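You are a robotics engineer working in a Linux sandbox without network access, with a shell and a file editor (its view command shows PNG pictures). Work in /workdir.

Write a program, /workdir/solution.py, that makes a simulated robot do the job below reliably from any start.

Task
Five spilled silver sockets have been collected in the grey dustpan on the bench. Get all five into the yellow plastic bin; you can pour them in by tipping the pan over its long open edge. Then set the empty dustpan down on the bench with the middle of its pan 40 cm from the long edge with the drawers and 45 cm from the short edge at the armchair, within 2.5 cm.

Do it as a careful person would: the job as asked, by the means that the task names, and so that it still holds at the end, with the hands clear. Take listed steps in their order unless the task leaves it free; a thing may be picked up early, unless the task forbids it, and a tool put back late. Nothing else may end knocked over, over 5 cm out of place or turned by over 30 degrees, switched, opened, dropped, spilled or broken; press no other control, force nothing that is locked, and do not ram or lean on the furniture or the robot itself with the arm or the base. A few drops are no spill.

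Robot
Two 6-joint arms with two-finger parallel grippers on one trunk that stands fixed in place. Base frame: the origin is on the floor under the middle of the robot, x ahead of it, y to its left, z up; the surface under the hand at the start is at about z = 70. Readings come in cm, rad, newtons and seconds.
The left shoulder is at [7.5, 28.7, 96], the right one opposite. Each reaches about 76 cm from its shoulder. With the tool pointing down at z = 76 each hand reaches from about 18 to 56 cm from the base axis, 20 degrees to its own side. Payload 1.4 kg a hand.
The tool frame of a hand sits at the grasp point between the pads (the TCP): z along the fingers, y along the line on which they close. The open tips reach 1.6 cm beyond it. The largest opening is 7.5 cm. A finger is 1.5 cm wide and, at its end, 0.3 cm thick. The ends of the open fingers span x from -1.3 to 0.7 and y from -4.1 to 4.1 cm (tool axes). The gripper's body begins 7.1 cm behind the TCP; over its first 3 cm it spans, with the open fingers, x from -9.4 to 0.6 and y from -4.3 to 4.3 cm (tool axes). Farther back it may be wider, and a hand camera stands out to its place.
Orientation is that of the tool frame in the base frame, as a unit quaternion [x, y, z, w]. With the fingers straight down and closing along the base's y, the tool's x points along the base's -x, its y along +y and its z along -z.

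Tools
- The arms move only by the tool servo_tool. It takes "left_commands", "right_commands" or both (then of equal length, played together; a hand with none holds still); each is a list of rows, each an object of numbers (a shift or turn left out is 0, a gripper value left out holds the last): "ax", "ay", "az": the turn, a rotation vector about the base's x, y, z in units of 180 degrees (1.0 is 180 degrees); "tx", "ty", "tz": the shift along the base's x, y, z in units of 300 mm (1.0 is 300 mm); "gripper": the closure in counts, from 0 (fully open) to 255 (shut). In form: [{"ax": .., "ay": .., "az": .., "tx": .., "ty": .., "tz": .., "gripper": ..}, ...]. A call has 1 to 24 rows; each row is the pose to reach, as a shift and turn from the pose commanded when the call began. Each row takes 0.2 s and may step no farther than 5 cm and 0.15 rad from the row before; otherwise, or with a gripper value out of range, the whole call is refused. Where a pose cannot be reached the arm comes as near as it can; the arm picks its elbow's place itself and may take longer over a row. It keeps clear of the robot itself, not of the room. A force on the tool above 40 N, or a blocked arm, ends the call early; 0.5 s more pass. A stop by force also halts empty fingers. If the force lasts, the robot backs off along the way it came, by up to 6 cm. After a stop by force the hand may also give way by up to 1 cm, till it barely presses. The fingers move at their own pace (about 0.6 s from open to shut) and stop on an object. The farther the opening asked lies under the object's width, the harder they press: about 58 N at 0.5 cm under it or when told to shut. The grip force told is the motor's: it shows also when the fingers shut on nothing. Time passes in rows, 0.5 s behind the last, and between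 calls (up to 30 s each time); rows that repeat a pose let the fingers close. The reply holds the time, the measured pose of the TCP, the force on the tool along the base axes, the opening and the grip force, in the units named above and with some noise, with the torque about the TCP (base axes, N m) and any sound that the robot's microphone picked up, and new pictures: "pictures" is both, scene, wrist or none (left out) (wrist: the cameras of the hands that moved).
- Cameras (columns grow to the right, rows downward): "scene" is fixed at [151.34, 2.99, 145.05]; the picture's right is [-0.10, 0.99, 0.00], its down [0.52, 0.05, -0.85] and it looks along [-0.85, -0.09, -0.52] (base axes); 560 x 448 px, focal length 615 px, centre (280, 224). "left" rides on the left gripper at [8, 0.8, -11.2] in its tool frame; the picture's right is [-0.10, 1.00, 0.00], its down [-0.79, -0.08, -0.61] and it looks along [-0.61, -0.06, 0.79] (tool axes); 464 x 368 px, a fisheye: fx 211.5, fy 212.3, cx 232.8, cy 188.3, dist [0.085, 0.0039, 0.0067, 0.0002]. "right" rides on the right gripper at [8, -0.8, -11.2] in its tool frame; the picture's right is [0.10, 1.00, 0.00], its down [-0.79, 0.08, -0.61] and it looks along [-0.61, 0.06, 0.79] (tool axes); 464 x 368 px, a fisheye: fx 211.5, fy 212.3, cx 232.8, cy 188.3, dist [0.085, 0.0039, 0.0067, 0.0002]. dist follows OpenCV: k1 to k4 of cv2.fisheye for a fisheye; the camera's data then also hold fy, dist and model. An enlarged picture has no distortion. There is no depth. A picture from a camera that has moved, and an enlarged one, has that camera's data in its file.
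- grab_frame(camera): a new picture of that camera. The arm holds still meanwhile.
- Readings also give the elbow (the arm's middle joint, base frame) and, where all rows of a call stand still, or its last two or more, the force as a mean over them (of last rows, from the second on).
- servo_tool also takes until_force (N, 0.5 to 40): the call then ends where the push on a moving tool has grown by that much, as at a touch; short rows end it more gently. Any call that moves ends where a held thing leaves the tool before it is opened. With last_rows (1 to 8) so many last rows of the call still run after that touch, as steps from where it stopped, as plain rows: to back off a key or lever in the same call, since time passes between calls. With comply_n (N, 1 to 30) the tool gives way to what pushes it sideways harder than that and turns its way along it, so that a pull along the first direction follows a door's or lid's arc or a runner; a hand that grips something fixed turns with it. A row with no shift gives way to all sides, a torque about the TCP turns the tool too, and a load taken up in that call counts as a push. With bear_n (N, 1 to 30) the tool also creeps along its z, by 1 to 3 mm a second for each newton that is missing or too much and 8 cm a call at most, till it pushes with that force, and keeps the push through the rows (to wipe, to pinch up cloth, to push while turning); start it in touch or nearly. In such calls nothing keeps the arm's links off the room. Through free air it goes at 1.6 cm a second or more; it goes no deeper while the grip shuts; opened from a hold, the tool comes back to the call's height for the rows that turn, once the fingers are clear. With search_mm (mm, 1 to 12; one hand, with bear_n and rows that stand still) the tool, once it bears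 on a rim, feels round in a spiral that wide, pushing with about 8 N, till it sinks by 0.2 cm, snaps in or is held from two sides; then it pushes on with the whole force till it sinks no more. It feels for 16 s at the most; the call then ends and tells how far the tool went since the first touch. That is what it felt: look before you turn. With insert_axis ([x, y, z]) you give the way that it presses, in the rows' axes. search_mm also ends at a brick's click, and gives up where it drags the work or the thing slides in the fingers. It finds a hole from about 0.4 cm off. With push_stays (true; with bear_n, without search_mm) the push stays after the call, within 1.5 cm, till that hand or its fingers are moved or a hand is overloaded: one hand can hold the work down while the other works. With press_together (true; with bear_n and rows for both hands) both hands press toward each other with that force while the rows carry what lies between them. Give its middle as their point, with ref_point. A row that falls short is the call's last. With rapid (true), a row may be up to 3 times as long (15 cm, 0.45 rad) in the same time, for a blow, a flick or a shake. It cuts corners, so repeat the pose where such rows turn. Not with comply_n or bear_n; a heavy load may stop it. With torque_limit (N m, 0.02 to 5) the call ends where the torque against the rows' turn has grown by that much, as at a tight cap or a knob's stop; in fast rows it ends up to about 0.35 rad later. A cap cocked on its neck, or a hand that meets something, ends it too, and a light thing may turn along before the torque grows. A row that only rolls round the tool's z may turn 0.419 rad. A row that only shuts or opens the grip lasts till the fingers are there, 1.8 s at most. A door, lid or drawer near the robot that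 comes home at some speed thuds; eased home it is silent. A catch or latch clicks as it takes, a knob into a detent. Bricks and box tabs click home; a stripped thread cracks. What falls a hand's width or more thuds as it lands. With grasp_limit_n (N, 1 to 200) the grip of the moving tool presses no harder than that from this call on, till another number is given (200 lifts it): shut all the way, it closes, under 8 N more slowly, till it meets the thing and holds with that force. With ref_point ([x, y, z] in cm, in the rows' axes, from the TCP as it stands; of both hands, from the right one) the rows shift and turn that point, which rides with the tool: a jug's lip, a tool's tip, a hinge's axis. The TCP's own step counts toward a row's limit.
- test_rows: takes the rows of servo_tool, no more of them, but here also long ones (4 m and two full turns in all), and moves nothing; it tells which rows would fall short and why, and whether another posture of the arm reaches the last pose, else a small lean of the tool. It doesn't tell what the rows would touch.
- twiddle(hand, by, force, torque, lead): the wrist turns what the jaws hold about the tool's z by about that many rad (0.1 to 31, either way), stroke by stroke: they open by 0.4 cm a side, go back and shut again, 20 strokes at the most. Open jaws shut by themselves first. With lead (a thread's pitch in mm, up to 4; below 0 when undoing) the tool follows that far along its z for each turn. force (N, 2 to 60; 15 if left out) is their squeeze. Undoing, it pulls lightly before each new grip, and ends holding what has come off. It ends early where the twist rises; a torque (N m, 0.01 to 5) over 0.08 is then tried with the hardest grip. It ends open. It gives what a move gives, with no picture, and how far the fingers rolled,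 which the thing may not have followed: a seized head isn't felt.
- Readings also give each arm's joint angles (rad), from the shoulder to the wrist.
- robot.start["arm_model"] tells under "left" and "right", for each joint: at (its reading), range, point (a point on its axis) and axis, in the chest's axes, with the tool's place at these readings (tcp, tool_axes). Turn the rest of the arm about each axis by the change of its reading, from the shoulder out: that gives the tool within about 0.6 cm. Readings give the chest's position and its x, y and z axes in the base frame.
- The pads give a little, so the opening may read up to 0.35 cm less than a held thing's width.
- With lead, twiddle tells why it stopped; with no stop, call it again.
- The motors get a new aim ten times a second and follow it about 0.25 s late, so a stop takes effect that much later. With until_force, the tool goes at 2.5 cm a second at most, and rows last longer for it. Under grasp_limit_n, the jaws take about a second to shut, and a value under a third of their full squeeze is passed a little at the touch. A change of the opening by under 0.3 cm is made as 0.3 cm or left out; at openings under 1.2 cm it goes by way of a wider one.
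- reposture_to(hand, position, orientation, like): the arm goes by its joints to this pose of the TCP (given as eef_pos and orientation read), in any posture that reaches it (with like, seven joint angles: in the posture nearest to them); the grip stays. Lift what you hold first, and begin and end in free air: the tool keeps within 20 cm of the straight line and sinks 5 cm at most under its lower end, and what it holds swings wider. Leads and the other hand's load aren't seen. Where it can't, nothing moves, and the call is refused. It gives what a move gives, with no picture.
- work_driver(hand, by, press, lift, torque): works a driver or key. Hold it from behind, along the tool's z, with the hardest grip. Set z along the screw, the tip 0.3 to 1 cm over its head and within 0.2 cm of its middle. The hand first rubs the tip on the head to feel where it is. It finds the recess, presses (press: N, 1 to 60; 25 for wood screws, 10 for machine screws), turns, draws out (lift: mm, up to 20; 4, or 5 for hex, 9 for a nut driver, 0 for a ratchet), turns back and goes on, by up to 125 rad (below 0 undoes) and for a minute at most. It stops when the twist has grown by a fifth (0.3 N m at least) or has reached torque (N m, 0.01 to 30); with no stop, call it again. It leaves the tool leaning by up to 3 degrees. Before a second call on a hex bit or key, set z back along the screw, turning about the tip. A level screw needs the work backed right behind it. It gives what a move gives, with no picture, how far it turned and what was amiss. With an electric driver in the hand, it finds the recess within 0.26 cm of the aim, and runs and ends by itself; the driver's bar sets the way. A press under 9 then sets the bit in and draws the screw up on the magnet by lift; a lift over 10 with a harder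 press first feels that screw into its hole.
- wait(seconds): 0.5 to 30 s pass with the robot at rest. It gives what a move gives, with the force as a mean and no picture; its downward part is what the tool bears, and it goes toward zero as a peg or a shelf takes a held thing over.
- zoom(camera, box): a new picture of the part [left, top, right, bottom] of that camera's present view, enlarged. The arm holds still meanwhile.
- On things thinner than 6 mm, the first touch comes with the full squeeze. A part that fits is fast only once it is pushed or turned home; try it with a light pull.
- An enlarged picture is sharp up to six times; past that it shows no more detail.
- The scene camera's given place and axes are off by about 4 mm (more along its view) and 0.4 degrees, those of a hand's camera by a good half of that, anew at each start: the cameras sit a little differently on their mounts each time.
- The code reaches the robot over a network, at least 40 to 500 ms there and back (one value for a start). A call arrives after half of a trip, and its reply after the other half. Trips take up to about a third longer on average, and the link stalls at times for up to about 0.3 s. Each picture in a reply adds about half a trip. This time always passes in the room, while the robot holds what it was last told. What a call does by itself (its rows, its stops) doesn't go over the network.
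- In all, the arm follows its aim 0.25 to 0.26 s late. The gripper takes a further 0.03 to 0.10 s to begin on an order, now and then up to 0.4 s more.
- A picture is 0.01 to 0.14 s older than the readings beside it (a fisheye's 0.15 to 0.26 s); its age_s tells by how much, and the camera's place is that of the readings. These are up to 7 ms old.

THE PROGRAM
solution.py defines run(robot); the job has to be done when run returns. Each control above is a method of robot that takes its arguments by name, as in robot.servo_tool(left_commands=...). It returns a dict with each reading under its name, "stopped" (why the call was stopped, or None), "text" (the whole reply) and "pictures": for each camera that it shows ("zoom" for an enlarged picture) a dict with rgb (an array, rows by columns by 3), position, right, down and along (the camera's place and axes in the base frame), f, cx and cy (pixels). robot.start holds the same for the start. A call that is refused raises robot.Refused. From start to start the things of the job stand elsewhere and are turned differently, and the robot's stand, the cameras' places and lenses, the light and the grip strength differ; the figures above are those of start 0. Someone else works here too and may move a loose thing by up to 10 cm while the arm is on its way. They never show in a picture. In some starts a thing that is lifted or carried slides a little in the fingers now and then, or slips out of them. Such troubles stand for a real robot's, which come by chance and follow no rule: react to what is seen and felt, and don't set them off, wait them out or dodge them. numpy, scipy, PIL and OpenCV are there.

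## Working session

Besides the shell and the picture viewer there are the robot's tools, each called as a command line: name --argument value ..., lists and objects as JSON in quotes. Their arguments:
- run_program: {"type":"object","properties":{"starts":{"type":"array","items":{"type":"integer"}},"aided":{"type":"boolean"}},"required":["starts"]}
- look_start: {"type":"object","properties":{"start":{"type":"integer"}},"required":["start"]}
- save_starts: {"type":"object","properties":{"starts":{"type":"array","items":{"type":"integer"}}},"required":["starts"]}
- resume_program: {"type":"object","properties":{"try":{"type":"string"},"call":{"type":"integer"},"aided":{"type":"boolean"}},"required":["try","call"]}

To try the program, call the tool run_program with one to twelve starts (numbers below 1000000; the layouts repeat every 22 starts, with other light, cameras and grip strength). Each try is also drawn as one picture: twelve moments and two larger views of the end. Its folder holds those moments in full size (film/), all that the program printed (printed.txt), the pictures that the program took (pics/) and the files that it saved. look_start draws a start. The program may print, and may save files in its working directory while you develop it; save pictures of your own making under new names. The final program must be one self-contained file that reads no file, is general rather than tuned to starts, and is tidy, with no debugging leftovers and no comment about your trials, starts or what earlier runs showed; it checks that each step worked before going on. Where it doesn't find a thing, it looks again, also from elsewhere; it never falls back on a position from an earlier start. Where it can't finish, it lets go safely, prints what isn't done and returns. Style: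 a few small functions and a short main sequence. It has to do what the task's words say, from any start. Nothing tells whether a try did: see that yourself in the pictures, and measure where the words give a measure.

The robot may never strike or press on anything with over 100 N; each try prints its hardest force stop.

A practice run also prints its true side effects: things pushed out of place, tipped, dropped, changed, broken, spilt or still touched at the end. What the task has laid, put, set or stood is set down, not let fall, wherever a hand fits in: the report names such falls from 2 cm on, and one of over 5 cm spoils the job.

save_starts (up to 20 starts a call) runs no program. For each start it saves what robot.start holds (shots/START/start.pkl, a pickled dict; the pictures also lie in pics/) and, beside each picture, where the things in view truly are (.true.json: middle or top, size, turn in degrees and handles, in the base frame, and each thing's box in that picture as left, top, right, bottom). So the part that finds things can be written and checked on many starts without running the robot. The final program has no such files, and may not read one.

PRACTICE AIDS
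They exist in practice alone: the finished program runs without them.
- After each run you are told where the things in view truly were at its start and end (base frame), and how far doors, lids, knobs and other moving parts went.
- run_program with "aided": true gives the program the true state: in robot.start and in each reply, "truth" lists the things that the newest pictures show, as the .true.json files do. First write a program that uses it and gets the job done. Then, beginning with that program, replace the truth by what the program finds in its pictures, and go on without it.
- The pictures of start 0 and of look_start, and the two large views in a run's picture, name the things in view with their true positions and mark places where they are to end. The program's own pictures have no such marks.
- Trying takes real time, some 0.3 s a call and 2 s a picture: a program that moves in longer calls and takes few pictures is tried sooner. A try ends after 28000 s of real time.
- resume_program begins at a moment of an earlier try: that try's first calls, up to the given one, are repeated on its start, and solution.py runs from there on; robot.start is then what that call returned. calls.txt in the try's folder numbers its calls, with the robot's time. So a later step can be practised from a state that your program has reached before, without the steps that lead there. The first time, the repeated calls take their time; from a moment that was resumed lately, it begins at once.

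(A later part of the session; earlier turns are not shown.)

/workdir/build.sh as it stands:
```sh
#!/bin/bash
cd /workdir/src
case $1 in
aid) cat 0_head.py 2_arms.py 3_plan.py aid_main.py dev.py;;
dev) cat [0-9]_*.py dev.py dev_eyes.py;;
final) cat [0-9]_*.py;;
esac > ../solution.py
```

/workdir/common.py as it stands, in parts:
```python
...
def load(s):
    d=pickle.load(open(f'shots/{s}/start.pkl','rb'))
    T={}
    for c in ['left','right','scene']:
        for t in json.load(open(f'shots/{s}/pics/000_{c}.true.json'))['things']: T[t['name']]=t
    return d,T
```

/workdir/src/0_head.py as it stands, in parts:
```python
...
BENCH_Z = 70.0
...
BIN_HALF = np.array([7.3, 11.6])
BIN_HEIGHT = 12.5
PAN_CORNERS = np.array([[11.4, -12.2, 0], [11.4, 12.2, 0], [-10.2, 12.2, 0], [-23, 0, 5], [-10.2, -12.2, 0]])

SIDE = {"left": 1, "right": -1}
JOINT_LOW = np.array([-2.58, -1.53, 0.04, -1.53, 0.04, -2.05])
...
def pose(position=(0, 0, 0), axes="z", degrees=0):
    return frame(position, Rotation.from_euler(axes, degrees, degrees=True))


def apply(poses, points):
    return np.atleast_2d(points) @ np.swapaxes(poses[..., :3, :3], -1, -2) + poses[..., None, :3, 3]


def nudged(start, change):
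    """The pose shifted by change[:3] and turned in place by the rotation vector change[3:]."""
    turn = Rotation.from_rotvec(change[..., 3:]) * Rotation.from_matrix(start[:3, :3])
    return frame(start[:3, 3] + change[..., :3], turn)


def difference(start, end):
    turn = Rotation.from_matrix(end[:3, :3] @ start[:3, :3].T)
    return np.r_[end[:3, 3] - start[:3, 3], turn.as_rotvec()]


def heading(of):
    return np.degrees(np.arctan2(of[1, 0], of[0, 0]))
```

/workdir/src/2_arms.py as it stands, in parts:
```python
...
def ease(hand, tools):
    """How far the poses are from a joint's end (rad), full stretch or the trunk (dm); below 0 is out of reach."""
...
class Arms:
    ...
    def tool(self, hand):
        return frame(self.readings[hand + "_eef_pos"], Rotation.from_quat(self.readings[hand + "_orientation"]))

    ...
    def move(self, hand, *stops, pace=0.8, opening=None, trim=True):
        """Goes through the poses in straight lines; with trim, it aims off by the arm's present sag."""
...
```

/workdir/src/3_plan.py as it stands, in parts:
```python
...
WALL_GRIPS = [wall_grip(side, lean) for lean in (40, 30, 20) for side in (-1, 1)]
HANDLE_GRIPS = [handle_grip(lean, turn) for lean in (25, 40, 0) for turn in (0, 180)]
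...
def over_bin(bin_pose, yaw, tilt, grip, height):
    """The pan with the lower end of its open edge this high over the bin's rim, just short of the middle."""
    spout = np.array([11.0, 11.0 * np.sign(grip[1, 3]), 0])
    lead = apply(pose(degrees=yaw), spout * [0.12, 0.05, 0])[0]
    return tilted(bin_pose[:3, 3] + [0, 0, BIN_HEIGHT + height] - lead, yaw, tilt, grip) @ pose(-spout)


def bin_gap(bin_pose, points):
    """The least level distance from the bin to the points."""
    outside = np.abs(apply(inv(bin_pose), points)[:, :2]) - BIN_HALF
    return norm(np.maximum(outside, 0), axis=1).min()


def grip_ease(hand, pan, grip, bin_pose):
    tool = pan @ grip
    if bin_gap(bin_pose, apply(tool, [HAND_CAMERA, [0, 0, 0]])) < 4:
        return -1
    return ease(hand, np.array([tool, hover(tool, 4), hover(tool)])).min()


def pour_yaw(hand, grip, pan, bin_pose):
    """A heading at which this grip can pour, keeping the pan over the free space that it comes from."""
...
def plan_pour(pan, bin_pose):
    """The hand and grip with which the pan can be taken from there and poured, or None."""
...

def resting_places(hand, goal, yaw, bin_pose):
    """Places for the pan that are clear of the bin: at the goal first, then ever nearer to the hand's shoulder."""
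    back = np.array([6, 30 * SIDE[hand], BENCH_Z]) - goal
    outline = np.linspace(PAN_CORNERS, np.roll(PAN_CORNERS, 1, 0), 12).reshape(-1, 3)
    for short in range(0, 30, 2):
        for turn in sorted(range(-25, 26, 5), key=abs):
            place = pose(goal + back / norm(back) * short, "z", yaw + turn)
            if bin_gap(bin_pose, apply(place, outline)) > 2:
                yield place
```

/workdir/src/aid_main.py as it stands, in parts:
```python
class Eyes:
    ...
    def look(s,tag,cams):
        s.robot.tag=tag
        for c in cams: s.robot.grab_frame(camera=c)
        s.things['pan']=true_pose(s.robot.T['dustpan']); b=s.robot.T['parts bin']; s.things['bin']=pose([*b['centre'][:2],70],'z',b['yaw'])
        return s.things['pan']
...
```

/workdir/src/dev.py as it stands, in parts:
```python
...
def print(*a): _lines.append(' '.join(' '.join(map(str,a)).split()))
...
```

```bash
cd /workdir && cat src/aid_main.py src/dev.py common.py mont.py
```

```text
class Eyes:
    def __init__(s,robot): s.robot=robot; s.things={}; s.look('start',[]); s.things['bench']=s.things['pan']@pose([55,-18,0])
    def look(s,tag,cams):
        s.robot.tag=tag
        for c in cams: s.robot.grab_frame(camera=c)
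        s.things['pan']=true_pose(s.robot.T['dustpan']); b=s.robot.T['parts bin']; s.things['bin']=pose([*b['centre'][:2],70],'z',b['yaw'])
        return s.things['pan']
def take(arms,eyes,hand,grip):
    other='left' if hand=='right' else 'right'
    arms.swing(hand,hover(eyes.things['pan']@grip),opening=4.5 if abs(grip[1,3])>1 else 6.5)
    tool=eyes.look('hover',['scene',hand,other])@grip
    arms.move(hand,hover(tool,5),pace=.3); arms.move(hand,hover(tool,2),tool,pace=.2)
    eyes.look('at',[hand])
    arms.grip(hand,0)
    return inv(eyes.look('shut',['scene']))@arms.tool(hand)
def put(arms,eyes,hand,place,held):
    arms.move(hand,pose([0,0,.5])@place@held,pace=.15)
    arms.move(hand,pose([0,0,-.3])@place@held,pace=.15,trim=False)
    eyes.look('down',['scene','left','right'])
    arms.grip(hand,4.5 if abs(held[1,3])>3 else 6.5)
    t=arms.aim[hand]; arms.move(hand,pose([0,0,2])@t,hover(t) if ease(hand,hover(t))>0 else t@pose([0,0,-9]),pace=.3,trim=False)
    arms.swing(hand,tool_pose(hand,WATCH_JOINTS),opening=7.5)
    eyes.look('released',['scene','left','right'])
def main(robot):
    arms=Arms(robot); eyes=Eyes(robot)
    for h in SIDE: arms.swing(h,tool_pose(h,WATCH_JOINTS))
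    pan=eyes.look('watch',['scene','left','right']); goal=apply(eyes.things['bench'],GOAL_ON_BENCH)[0]; yaw0=heading(pan)
    hand,grip=plan_pour(pan,eyes.things['bin']); other='left' if hand=='right' else 'right'
    held=take(arms,eyes,hand,grip); pan=eyes.things['pan']
    yaw=pour_yaw(hand,grip,pan,eyes.things['bin']); print('plan',hand,grip[:3,2],yaw)
    up=lambda h:tilted((hover(pan@grip,h)@inv(grip))[:3,3],heading(pan),CARRY_TILT,grip)@held
    arms.move(hand,hover(pan@held,3),up(9),pace=.15)
    eyes.look('lift',['scene',other])
    arms.move(hand,up(19),pace=.25)
    held=inv(eyes.look('lift2',[]))@arms.tool(hand)
    arms.move(hand,over_bin(eyes.things['bin'],yaw,CARRY_TILT,grip,7)@held,pace=.3)
    held=inv(eyes.look('over',['scene','left','right']))@arms.tool(hand)
    arms.move(hand,over_bin(eyes.things['bin'],yaw,GATHER_TILT,grip,3.5)@held,pace=.2)
    held=inv(eyes.look('gather',['scene',other]))@arms.tool(hand)
    for t in (12,22,30,40):
        arms.move(hand,over_bin(eyes.things['bin'],yaw,(t,28),grip,1.5)@held,pace=.15)
    held=inv(eyes.look('poured',['scene',other]))@arms.tool(hand)
    arms.move(hand,over_bin(eyes.things['bin'],yaw,(10,15),grip,7)@held,over_bin(eyes.things['bin'],yaw,(0,0),grip,7)@held,pace=.5)
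    place=next(p for p in resting_places(hand,goal,yaw0,eyes.things['bin']) if ease(hand,pose([0,0,7])@p@grip)>.3)
    print('place',place[:3,3]-goal,heading(place))
    above=next(p for p in (pose([0,0,12])@place@grip@pose([0,0,-d])@inv(grip) for d in range(7,20)) if ease(hand,p@grip)>.3)
    arms.move(hand,above@held,pace=.5)
    arms.move(hand,pose([0,0,4])@place@held,pace=.3)
    held=inv(eyes.look('above',['scene',other]))@arms.tool(hand)
    put(arms,eyes,hand,place,held)
    pan=eyes.things['pan']; print('error',pan[:3,3]-goal)
    if norm(pan[:3,3]-goal)>1:
        place=pose(goal,'z',heading(pan))
        hand,grip=max(((h,g) for h in SIDE for g in WALL_GRIPS+HANDLE_GRIPS),key=lambda c:min(.3,*[grip_ease(c[0],p,c[1],eyes.things['bin']) for p in (pan,place)]))
        print('second',hand,grip[:3,2:].T)
        held=take(arms,eyes,hand,grip)
        arms.move(hand,pose([0,0,2])@arms.tool(hand),pose([0,0,2])@place@held,pace=.15)
        put(arms,eyes,hand,place,held)
        pan=eyes.things['pan']; print('error',pan[:3,3]-goal)


# ---------------------------------------------------------------- development harness
import pickle, traceback, time
np.set_printoptions(precision=2,suppress=True,linewidth=200)
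_V=np.array([[x,y,z] for x in (-22.95,11.35) for y in (-12.25,12.25) for z in (0,6.4)])
def true_pose(t):
    if t['tilt']==0 and t['foot_top_z'][0]<70.05: return pose([*t['centre'][:2],70],'z',t['yaw'])@pose([5.8,0,0])
    def mk(x):
        X=pose([0,0,0],'ZYX',x); X[:3,3]=t['handles'][0]-X[:3,:3]@[-17.63,0,4.9]; return X
    def res(x):
        X=mk(x); W=apply(X,_V)
        return np.r_[W.mean(0)-t['centre'],W[:,2].min()-t['foot_top_z'][0],W[:,2].max()-t['foot_top_z'][1],.1*(np.degrees(np.arccos(min(1,X[2,2])))-t['tilt']),.1*((x[0]-t['yaw']+180)%360-180)]
    return mk(min((least_squares(res,[t['yaw'],p,r]) for p in (-10,20) for r in (-15,15)),key=lambda o:o.cost).x)
def fmt(X): return str(X[:3,3].round(1))+str(Rotation.from_matrix(X[:3,:3]).as_euler('ZYX',degrees=True).round(1))
_lines=[]
def print(*a): _lines.append(' '.join(' '.join(map(str,a)).split()))
class Spy:
    def __init__(s,robot):
        s.r=robot; s.start=robot.start; s.Refused=robot.Refused; s.T={}; s.tag='start'; s.log=[]; s.n=-1; s.take('start',{},robot.start)
    def take(s,name,kw,r):
        s.n+=1
        for t in r.get('truth') or []: s.T[t['name']]=t
        s.log.append((s.tag if s.tag!='start' or name=='start' else str(s.n),r,name,kw))
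        if name=='servo_tool':
            h='left' if 'left_commands' in kw else 'right'
            extra=[l[:200] for l in r['text'].split('\n') if not l.startswith(('left_','right_','chest','clock')) and 'joints allow' not in l]
            print(f'#{s.n}',h,len(kw[h+'_commands']),'t',r['clock'],np.round(r[h+'_eef_pos'],1),'F',np.round(r[h+'_force']).astype(int),'open',r[h+'_opening'],*extra,*(['TRUE',fmt(true_pose(s.T['dustpan']))] if 'dustpan' in s.T else []))
        return r
    def __getattr__(s,name): return lambda **kw: s.take(name,kw,getattr(s.r,name)(**kw))
_main=main if 'main' in globals() else run
def run(robot):
    spy=Spy(robot)
    try: _main(spy)
    except Exception: _lines.append(traceback.format_exc()); __import__('builtins').print('CRASH')
    open('log.txt','w').write('\n'.join(_lines)+'\n'); pickle.dump(spy.log,open('log.pkl','wb'))
import pickle, json, glob, numpy as np
def load(s):
    d=pickle.load(open(f'shots/{s}/start.pkl','rb'))
    T={}
    for c in ['left','right','scene']:
        for t in json.load(open(f'shots/{s}/pics/000_{c}.true.json'))['things']: T[t['name']]=t
    return d,T
import sys,pickle
from PIL import Image, ImageDraw
# mont.py run cam tag,tag [cols] [crop l,t,r,b] [scale]
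run,cams,tags=sys.argv[1:4]; cols=int(sys.argv[4]) if len(sys.argv)>4 else 3
crop=eval(sys.argv[5]) if len(sys.argv)>5 else None; sc=float(sys.argv[6]) if len(sys.argv)>6 else 1
L=pickle.load(open(f'runs/{run}/log.pkl','rb')); ims=[]
for cam in cams.split(','):
  for t,r,*_ in L:
    if (tags=='all' or t in tags.split(',')) and cam in r['pictures']:
        a=Image.fromarray(r['pictures'][cam]['rgb'])
        if crop and cam=='scene': a=a.crop(crop)
        if cam in('scene','zoom'): a=a.resize((int(a.width*sc),int(a.height*sc)),Image.LANCZOS)
        ImageDraw.Draw(a).text((5,5),t,fill='red'); ims.append(a)
w=max(a.width for a in ims); h=max(a.height for a in ims)
im=Image.new('RGB',(w*cols,h*((len(ims)-1)//cols+1)))
for i,a in enumerate(ims): im.paste(a,(w*(i%cols),h*(i//cols)))
im.save('pics/m0.png')
```

View /workdir/start0/pics/000_scene.png

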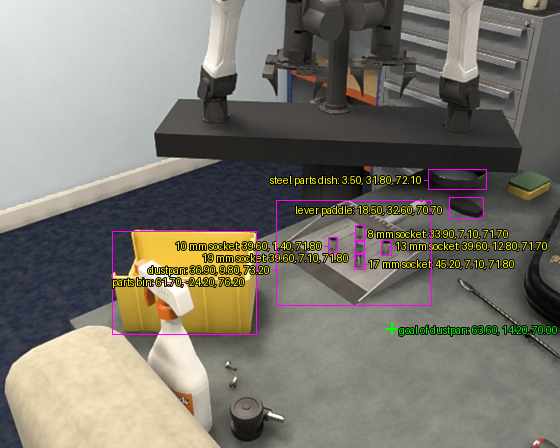

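```bash
cd /workdir && cat > t_plan.py <<'E'
import sys; exec(open('src/0_head.py').read()+open('src/2_arms.py').read()+open('src/3_plan.py').read())
from common import load
np.set_printoptions(precision=1,suppress=True,linewidth=200)
for s in range(22):
    d,T=load(s); t=T['dustpan']; pan=pose([*t['centre'][:2],70],'z',t['yaw'])@pose([5.8,0,0]); b=T['parts bin']; B=pose([*b['centre'][:2],70],'z',b['yaw'])
    goal=apply(pan,[10,22,0])[0]
    hand,grip=plan_pour(pan,B); yaw=pour_yaw(hand,grip,pan,B)
    out=[]
    for th,h in ((.3,7),(.15,5),(.05,4)):
        p=next((p for p in resting_places(hand,goal,heading(pan),B) if ease(hand,pose([0,0,h])@p@grip)>th),None)
        out.append(None if p is None else (round(norm(p[:3,3]-goal)),round(heading(p))))
    print(s,hand,grip[1,3],round(yaw),'bin in pan frame',apply(inv(pan),B[:3,3])[0,:2],round((b['yaw']-t['yaw'])%180),'goal',goal[:2],out)
E
python t_plan.py
```

```text
0 right -7.0 -25 bin in pan frame [35.8 -6.5] 49 goal [63.6 14.2] [(2, -40), (0, -35), (0, -45)]
1 right -7.0 -24 bin in pan frame [35.3 -5.6] 101 goal [63.6 14.2] [(2, -40), (0, -35), (0, -45)]
2 right -7.0 -24 bin in pan frame [30.3 -4.8] 17 goal [63.6 14.1] [(2, -40), (0, -35), (0, -45)]
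3 right -7.0 -29 bin in pan frame [25.5 -6.4] 7 goal [67.2 10.6] [(2, -35), (0, -35), (0, -40)]
4 right -7.0 -26 bin in pan frame [29.2 -5.7] 156 goal [67.2 10.6] [(2, -35), (0, -35), (0, -40)]
5 right -7.0 -22 bin in pan frame [33.4 -4.1] 103 goal [67.2 10.6] [(2, -35), (0, -35), (0, -40)]
6 right -7.0 -25 bin in pan frame [32.  -5.4] 85 goal [63.6 14.1] [(2, -40), (0, -35), (0, -45)]
7 right -7.0 -25 bin in pan frame [29.6 -5.2] 140 goal [67.2 17.7] [(6, -30), (4, -25), (4, -35)]
8 right -7.0 -30 bin in pan frame [28.4 -7.6] 89 goal [67.2 10.6] [(2, -35), (0, -35), (0, -40)]
9 right -7.0 -28 bin in pan frame [35.8 -8.6] 172 goal [67.2 10.6] [(2, -35), (0, -35), (0, -40)]
10 right -7.0 -27 bin in pan frame [30.7 -6.8] 83 goal [67.2 10.6] [(2, -35), (0, -35), (0, -40)]
11 right -7.0 -27 bin in pan frame [22.3 -4.6] 5 goal [70.7 14.1] [None, None, None]
12 right -7.0 -30 bin in pan frame [33.  -9.1] 94 goal [63.6 14.2] [(2, -40), (0, -35), (0, -45)]
13 right -7.0 -28 bin in pan frame [32.9 -7.5] 173 goal [70.7  7.1] [(4, -45), (2, -45), (0, -35)]
14 right -7.0 -33 bin in pan frame [24.4 -8. ] 163 goal [70.7 14.2] [(12, -60), (6, -25), (4, -35)]
15 right -7.0 -29 bin in pan frame [27.8 -6.7] 162 goal [67.2 10.6] [(2, -35), (0, -35), (0, -40)]
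16 right -7.0 -25 bin in pan frame [29.9 -5.3] 74 goal [63.6 14.2] [(2, -40), (0, -35), (0, -45)]
17 right -7.0 -29 bin in pan frame [27.4 -7.1] 170 goal [70.7 14.1] [(10, -50), (6, -25), (4, -35)]
18 right -7.0 -31 bin in pan frame [30.1 -8.8] 96 goal [67.2 10.6] [(2, -35), (0, -35), (0, -40)]
19 left -7.0 -73 bin in pan frame [25.6 -6. ] 152 goal [70.  5.] [(0, -90), (0, -90), (0, -90)]
20 right -7.0 -21 bin in pan frame [28.4 -3.2] 72 goal [67.2 10.6] [(2, -35), (0, -35), (0, -40)]
21 right -7.0 -25 bin in pan frame [29.1 -4.9] 169 goal [67.2 10.6] [(2, -35), (0, -35), (0, -40)]
```

```bash
cd /workdir && python - <<'E'
s=open('src/3_plan.py').read()
i=s.index('def resting_places')
s=s[:i]+'''def passable(hand, pans, grip, bin_pose, room):
    """Whether the hand can carry the pan through these poses and keep this far from the bin."""
    way = np.concatenate([nudged(a, np.outer(np.linspace(0, 1, 9), difference(a, b))) for a, b in zip(pans, pans[1:])])
    return ease(hand, way @ grip).min() > 0.15 and bin_gap(bin_pose, apply(way, PAN_OUTLINE).reshape(-1, 3)) > room


def plan_landing(hand, grip, now, goal, home, bin_pose):
    """A way down to the goal or, where this grip cannot get there, to the nearest place toward home."""
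    toward_shoulder = np.array([6, 30 * SIDE[hand], BENCH_Z]) - goal
    toward_shoulder /= norm(toward_shoulder)
    spots = [goal + short * toward_shoulder for short in range(0, 7, 2)] + list(np.linspace(goal, home[:3, 3], 7)[1:])
    for room in (3, 1.5):
        for spot in spots:
            for turn in sorted(range(-25, 26, 5), key=abs):
                place = pose(spot, "z", heading(home) + turn)
                for inward in (0, 3, 6):
                    way = [pose(inward * toward_shoulder + [0, 0, BIN_HEIGHT + 4]) @ place, pose([0, 0, 4]) @ place, place]
                    if passable(hand, [now] + way, grip, bin_pose, room):
                        return way
    return None
'''
s=s.replace('''    """The least level distance from the bin to the points."""
    outside = np.abs(apply(inv(bin_pose), points)[:, :2]) - BIN_HALF
''','''    """The least distance from the bin to the points."""
    outside = np.abs(apply(inv(bin_pose), points)) - [*BIN_HALF, BIN_HEIGHT]
''')
open('src/3_plan.py','w').write(s)
s=open('src/0_head.py').read()
s=s.replace("[-10.2, -12.2, 0]])\n","[-10.2, -12.2, 0]])\nPAN_OUTLINE = np.linspace(PAN_CORNERS, np.roll(PAN_CORNERS, 1, 0), 12).reshape(-1, 3)\n")
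open('src/0_head.py','w').write(s)
E
cat > t_plan.py <<'E'
import sys,time; exec(open('src/0_head.py').read()+open('src/2_arms.py').read()+open('src/3_plan.py').read())
from common import load
np.set_printoptions(precision=2,suppress=True,linewidth=200)
for s in range(22):
    d,T=load(s); t=T['dustpan']; pan=pose([*t['centre'][:2],70],'z',t['yaw'])@pose([5.8,0,0]); b=T['parts bin']; B=pose([*b['centre'][:2],70],'z',b['yaw'])
    goal=apply(pan,[10,22,0])[0]
    hand,grip=plan_pour(pan,B); yaw=pour_yaw(hand,grip,pan,B)
    t0=time.time(); way=plan_landing(hand,grip,over_bin(B,yaw,(0,0),grip,7),goal,pan,B); p=way[-1]
    G=pose(goal,'z',heading(pan))
    sec=[[round(min(grip_ease(h,q,g,B) for q in (p,G)),2) for g in WALL_GRIPS+HANDLE_GRIPS] for h in ['left']]
    print(s,hand,round(yaw),apply(inv(pan),p[:3,3])[0,:2],round(heading(p)),round(norm(way[0][:2,3]-p[:2,3])),round(time.time()-t0,1),np.array(sec[0]))
E
python t_plan.py
```

```text
0 right -25 [10. 22.] -35 3 0.0 [ 0.64 -1.09  0.6  -0.78  0.48 -0.47  0.74 -0.54  1.04 -0.57 -0.09 -0.59]
1 right -24 [10. 22.] -35 3 0.0 [ 0.64 -1.09  0.6  -0.78  0.48 -0.47  0.74 -0.54  1.04 -0.57 -0.09 -0.59]
2 right -24 [10. 22.] -40 3 0.0 [ 0.78 -1.09  0.67 -0.78  0.51 -0.47  0.74 -0.41  1.06 -0.44 -0.09 -0.47]
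3 right -29 [10. 22.] -35 3 0.0 [ 0.2  -1.43  0.12 -1.14  0.02 -0.85  0.36 -0.63  0.88 -0.66 -0.51 -0.66]
4 right -26 [10. 22.] -35 3 0.0 [ 0.2  -1.43  0.12 -1.14  0.02 -0.85  0.36 -0.63  0.88 -0.66 -0.51 -0.66]
5 right -22 [10. 22.] -35 3 0.0 [ 0.2  -1.43  0.12 -1.14  0.02 -0.85  0.36 -0.63  0.88 -0.66 -0.51 -0.66]
6 right -25 [10. 22.] -40 3 0.0 [ 0.78 -1.09  0.67 -0.78  0.51 -0.47  0.74 -0.41  1.06 -0.44 -0.09 -0.47]
7 right -25 [ 9.51 18.03] -30 3 0.0 [ 0.53 -1.48  0.51 -1.16  0.29 -0.84  0.4  -0.65  0.87 -0.67 -0.38 -0.69]
8 right -30 [10. 22.] -35 3 0.0 [ 0.2  -1.43  0.12 -1.14  0.02 -0.85  0.36 -0.63  0.88 -0.66 -0.51 -0.66]
9 right -28 [10. 22.] -35 3 0.0 [ 0.2  -1.43  0.12 -1.14  0.02 -0.85  0.36 -0.63  0.88 -0.66 -0.51 -0.66]
10 right -27 [10. 22.] -35 3 0.0 [ 0.2  -1.43  0.12 -1.14  0.02 -0.85  0.36 -0.63  0.88 -0.66 -0.51 -0.66]
11 right -27 [0. 0.] -40 0 0.1 [ 0.28 -1.79  0.09 -1.49 -0.13 -1.18  0.05 -0.75  0.46 -0.76 -0.78 -0.8 ]
12 right -30 [10. 22.] -35 3 0.0 [ 0.64 -1.09  0.6  -0.78  0.48 -0.47  0.74 -0.54  1.04 -0.57 -0.09 -0.59]
13 right -28 [ 9.48 20.07] -45 3 0.0 [-0.02 -1.79 -0.18 -1.5  -0.35 -1.23 -0.03 -0.47  0.5  -0.51 -0.93 -0.5 ]
14 right -33 [ 5. 11.] -50 0 0.1 [ 0.3  -1.8   0.09 -1.49 -0.13 -1.18  0.05 -0.29  0.55 -0.32 -0.77 -0.34]
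15 right -29 [10. 22.] -35 3 0.0 [ 0.2  -1.43  0.12 -1.14  0.02 -0.85  0.36 -0.63  0.88 -0.66 -0.51 -0.66]
16 right -25 [10. 22.] -35 3 0.0 [ 0.64 -1.09  0.6  -0.78  0.48 -0.47  0.74 -0.54  1.04 -0.57 -0.09 -0.59]
17 right -29 [ 6.67 14.67] -45 3 0.1 [ 0.3  -1.79  0.09 -1.49 -0.13 -1.18  0.05 -0.36  0.55 -0.38 -0.78 -0.41]
18 right -31 [10. 22.] -35 3 0.0 [ 0.2  -1.43  0.12 -1.14  0.02 -0.85  0.36 -0.63  0.88 -0.66 -0.51 -0.66]
19 left -73 [10. 22.] -90 0 0.0 [ 0.26 -3.08 -0.14 -2.7  -0.55 -2.29 -1.17 -1.13 -1.09 -1.18 -1.37 -1.14]
20 right -21 [10. 22.] -25 3 0.0 [-0.1  -1.43 -0.08 -1.14 -0.09 -0.85  0.36 -0.89  0.88 -0.91 -0.51 -0.9 ]
21 right -25 [10. 22.] -30 3 0.0 [ 0.05 -1.43  0.03 -1.14 -0.03 -0.85  0.36 -0.76  0.88 -0.78 -0.51 -0.78]
```

```bash
cd /workdir && cat >> src/3_plan.py <<'E'


def plan_shift(pan, goal, bin_pose):
    """The hand, the grip and a low way round the bin with which the pan gets from there to the goal."""
    up, middle = np.array([0, 0, 3.5]), (pan[:3, 3] + goal) / 2
    aside = (middle - bin_pose[:3, 3]) / norm(middle - bin_pose[:3, 3])
    for room in (2.5, 1.0, 0.2):
        for turn in sorted(range(-20, 21, 5), key=abs):
            place = pose(goal, "z", heading(pan) + turn)
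            for detour in (0, 4, 8):
                way = [pose(up) @ pan, pose(middle + up + detour * aside, "z", heading(place)), pose(up) @ place, place]
                for grip in HANDLE_GRIPS + WALL_GRIPS:
                    for hand in SIDE:
                        if (min(grip_ease(hand, end, grip, bin_pose) for end in (pan, place)) > 0.1
                                and passable(hand, way, grip, bin_pose, room)):
                            return hand, grip, way
    return None
E
python - <<'E'
s=open('/workdir/src/aid_main.py').read()
a=s.index("    place=next(p for p in resting_places"); b=s.index("    held=inv(eyes.look('above'")
s=s[:a]+"""    way=plan_landing(hand,grip,over_bin(eyes.things['bin'],yaw,(0,0),grip,7),goal,home,eyes.things['bin']); place=way[-1]
    print('place',place[:3,3]-goal,heading(place))
    arms.move(hand,way[0]@held,pace=.5)
    arms.move(hand,way[1]@held,pace=.3)
"""+s[b:]
s=s.replace("yaw0=heading(pan)","home=pan")
a=s.index("        place=pose(goal,'z',heading(pan))"); b=s.index("        print('second'")
s=s[:a]+"        hand,grip,way=plan_shift(pan,goal,eyes.things['bin']); place=way[-1]\n"+s[b:]
s=s.replace("arms.move(hand,pose([0,0,2])@arms.tool(hand),pose([0,0,2])@place@held,pace=.15)","arms.move(hand,way[0]@held,pace=.15); held=inv(eyes.look('lift3',['scene','left','right']))@arms.tool(hand); arms.move(hand,*[w@held for w in way[:-1]],pace=.25); held=inv(eyes.look('above2',['scene','left','right']))@arms.tool(hand)")
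open('/workdir/src/aid_main.py','w').write(s)
E
./build.sh aid
```

```text
(no output)
```

run_program --starts '[0,11,19]' --aided true

```text
start 0: the program ran to its end; ended at 60 s after 47 calls; force stops 0; side effects: none; picture: runs/010_start0/film.png
truly, at the start (base frame, cm): 19 mm socket middle [39.6, 7.1, 71.8], turned -45.0 degrees; parts bin middle [61.7, -24.2, 76.2], turned 4.0 degrees; 17 mm socket middle [45.2, 7.1, 71.8], turned -45.0 degrees; 13 mm socket middle [39.6, 12.8, 71.7], turned -45.0 degrees; 10 mm socket middle [39.6, 1.4, 71.8], turned -45.0 degrees; 8 mm socket middle [33.9, 7.1, 71.7], turned -45.0 degrees; dustpan middle [36.9, 9.8, 73.2], turned -45.0 degrees; repair bench top top [79.2, 11.3, 70.0], turned -45.0 degrees; lever paddle middle [18.5, 32.6, 70.7], turned -45.0 degrees; steel parts dish middle [3.5, 31.8, 72.1], turned -45.0 degrees
truly, at the end (base frame, cm): parts bin middle [61.7, -24.2, 76.2], turned 4.0 degrees; dustpan middle [58.8, 17.4, 73.2], turned -35.0 degrees; repair bench top top [79.2, 11.3, 70.0], turned -45.0 degrees; worn castor middle [54.1, 36.6, 122.9], turned -45.0 degrees; worn castor wheel middle [54.3, 36.4, 124.5], turned to -0.0 degrees (shut 0.0, open 360.0); lever paddle middle [18.5, 32.6, 70.7], turned -45.0 degrees; steel parts dish middle [3.5, 31.8, 72.1], turned -45.0 degrees
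truly, parts that move: worn castor wheel turns from 0 (shut) to 360 (open) degrees: -0 at the start, -0 to -0 on the way, -0 at the end; tool drawer slides from 0 (shut) to 330 (open) mm: 0 at the start, 0 to 0 on the way, 0 at the end; parts drawer slides from 0 (shut) to 330 (open) mm: 0 at the start, 0 to 0 on the way, 0 at the end; third castor wheel turns from 0 (shut) to 360 (open) degrees: -0 at the start, -0 to -0 on the way, -0 at the end; spray bottle trigger turns from 0 (shut) to 20 (open) degrees: -0 at the start, -0 to -0 on the way, -0 at the end; lever keeper screw turns from 0 (shut) to 1080 (open) degrees: 0 at the start, 0 to 0 on the way, 0 at the end; spare castor wheel turns from 0 (shut) to 360 (open) degrees: -0 at the start, -0 to -0 on the way, -0 at the end

start 11: the program ran to its end; ended at 85 s after 76 calls; force stops 0; side effects: none; picture: runs/010_start11/film.png
truly, at the start (base frame, cm): 19 mm socket middle [46.7, 7.1, 71.8], turned -45.0 degrees; parts bin middle [60.6, -13.4, 76.2], turned -40.0 degrees; 17 mm socket middle [52.3, 7.1, 71.8], turned -45.0 degrees; 13 mm socket middle [46.7, 12.7, 71.7], turned -45.0 degrees; 10 mm socket middle [46.7, 1.4, 71.8], turned -45.0 degrees; 8 mm socket middle [41.0, 7.1, 71.7], turned -45.0 degrees; dustpan middle [44.0, 9.7, 73.2], turned -45.0 degrees; repair bench top top [86.3, 11.3, 70.0], turned -45.0 degrees; lever paddle middle [25.6, 32.6, 70.7], turned -45.0 degrees; steel parts dish middle [10.6, 31.8, 72.1], turned -45.0 degrees; tool drawer middle [25.0, 26.9, 59.1], slid to 0.0 (shut 0.0, open 33.0)
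truly, at the end (base frame, cm): 19 mm socket middle [64.5, -11.6, 71.5], turned 95.0 degrees; parts bin middle [60.6, -13.4, 76.2], turned -40.0 degrees; 17 mm socket middle [67.6, -11.6, 71.4], turned -127.0 degrees; 13 mm socket middle [64.7, -15.7, 71.2], turned 65.0 degrees; 10 mm socket middle [61.5, -19.8, 71.2], turned 114.0 degrees; 8 mm socket middle [58.5, -19.3, 71.3], turned 111.0 degrees; dustpan middle [66.1, 17.7, 73.2], turned -40.0 degrees; repair bench top top [86.3, 11.3, 70.0], turned -45.0 degrees; third castor wheel middle [32.2, 51.6, 124.5], turned to -0.0 degrees (shut 0.0, open 360.0); lever paddle middle [25.6, 32.6, 70.7], turned -45.0 degrees
truly, parts that move: tool drawer slides from 0 (shut) to 330 (open) mm: 0 at the start, 0 to 0 on the way, 0 at the end; third castor wheel turns from 0 (shut) to 360 (open) degrees: -0 at the start, -0 to -0 on the way, -0 at the end; parts drawer slides from 0 (shut) to 330 (open) mm: 0 at the start, 0 to 0 on the way, 0 at the end; gas lift socket turns from 0 (shut) to 12 (open) degrees: -0 at the start, -0 to -0 on the way, -0 at the end

start 19: the program ran to its end; ended at 21 s after 18 calls; force stops 0; side effects: dustpan was dropped, not set down; picture: runs/010_start19/film.png
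truly, at the start (base frame, cm): 19 mm socket middle [48.0, 17.0, 71.8], turned -90.0 degrees; parts bin middle [42.0, -10.6, 76.2], turned 62.0 degrees; 17 mm socket middle [52.0, 13.0, 71.8], turned -90.0 degrees; 13 mm socket middle [52.0, 21.0, 71.7], turned -90.0 degrees; 10 mm socket middle [44.0, 13.0, 71.8], turned -90.0 degrees; 8 mm socket middle [44.0, 21.0, 71.7], turned -90.0 degrees; dustpan middle [48.0, 20.8, 73.2], turned -90.0 degrees; repair bench top top [79.0, -8.0, 70.0], turned -90.0 degrees; lever paddle middle [51.2, 50.0, 70.7], turned -90.0 degrees
truly, at the end (base frame, cm): 19 mm socket middle [52.0, 16.5, 71.5], turned -115.0 degrees; parts bin middle [42.0, -10.6, 76.2], turned 62.0 degrees; 17 mm socket middle [55.8, 12.8, 71.5], turned -123.0 degrees; 13 mm socket middle [56.2, 21.2, 71.2], turned -128.0 degrees; 10 mm socket middle [48.5, 12.8, 71.2], turned -127.0 degrees; 8 mm socket middle [47.8, 16.3, 71.2], turned 48.0 degrees; dustpan middle [48.3, 22.2, 73.2], turned -90.0 degrees; repair bench top top [79.0, -8.0, 70.0], turned -90.0 degrees; lever paddle middle [51.2, 50.0, 70.7], turned -90.0 degrees; tool drawer middle [46.7, 46.4, 59.1], slid to 0.0 (shut 0.0, open 33.0); height lever rod middle [81.1, 22.3, 70.8], turned -103.0 degrees; steel parts dish middle [40.0, 60.0, 72.1], turned -90.0 degrees; parts drawer middle [46.7, -7.0, 59.1], slid to 0.0 (shut 0.0, open 33.0)
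truly, parts that move: tool drawer slides from 0 (shut) to 330 (open) mm: 0 at the start, 0 to 0 on the way, 0 at the end; parts drawer slides from 0 (shut) to 330 (open) mm: 0 at the start, 0 to 0 on the way, 0 at the end
CRASH
```

```bash
cd /workdir && cat runs/010_start19/log.txt | cut -c1-330; tail -5 runs/010_start19/calls.txt | cut -c1-300
```

```text
#1 left 6 t 2.0 [ 19.5 23.6 110.3] F [2 2 4] open 7.51 TRUE [48. 15. 70.][-90. 0. 0.]
#2 right 9 t 4.4 [ 19.5 -23.2 110.3] F [-1 2 2] open 7.51 TRUE [48. 15. 70.][-90. 0. 0.]
#6 left 12 t 7.8 [44.7 24.8 81.9] F [-4 1 3] open 4.49 TRUE [48. 15. 70.][-90. 0. 0.]
#10 left 3 t 9.4 [44.3 25.4 77.3] F [-2 0 3] open 4.49 TRUE [48. 15. 70.][-90. 0. 0.]
#11 left 7 t 11.4 [41.6 25.3 72.9] F [2 2 4] open 4.49 TRUE [48. 15. 70.][-90. 0. 0.]
#13 left 3 t 13.2 [41.6 25.1 72.9] F [0 2 3] open 0.26 TRUE [48. 15.2 70. ][-90. 0. 0.]
plan left [ 0. 0.64 -0.77] -73.09189306434685
#15 left 16 t 17.2 [41.8 25.9 76.5] F [ 3 -1 -10] open 0.26 TRUE [48.2 16. 74.1][-88.8 -3.4 1.4]
#18 left 11 t 20.5 [46.5 24.8 89.5] F [0 0 0] open 0.0 heard: thud stopped in row 10 (left hand): the held thing left the tool; the commanded pose is now the measured one TRUE [48.3 16.4 70. ][-90. 0. 0.]
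Traceback (most recent call last):
  File "solution.py", line 345, in run
    try: _main(spy)
         ~~~~~^^^^^
  File "solution.py", line 288, in main
    arms.move(hand,up(19),pace=.25)
    ~~~~~~~~~^^^^^^^^^^^^^^^^^^^^^^
  File "solution.py", line 140, in move
    self.play(hand, path[1:], opening)
    ~~~~~~~~~^^^^^^^^^^^^^^^^^^^^^^^^^
  File "solution.py", line 130, in play
    raise Failed(f"the {hand} hand stopped short: {self.readings['stopped'] or 'out of reach'}")
<run_path>.Failed: the left hand stopped short: stopped in row 10 (left hand): the held thing left the tool; the commanded pose is now the measured one

14 13.3 s grab_frame
15 17.2 s servo_tool
16 17.3 s grab_frame
17 17.4 s grab_frame
18 20.5 s servo_tool
```

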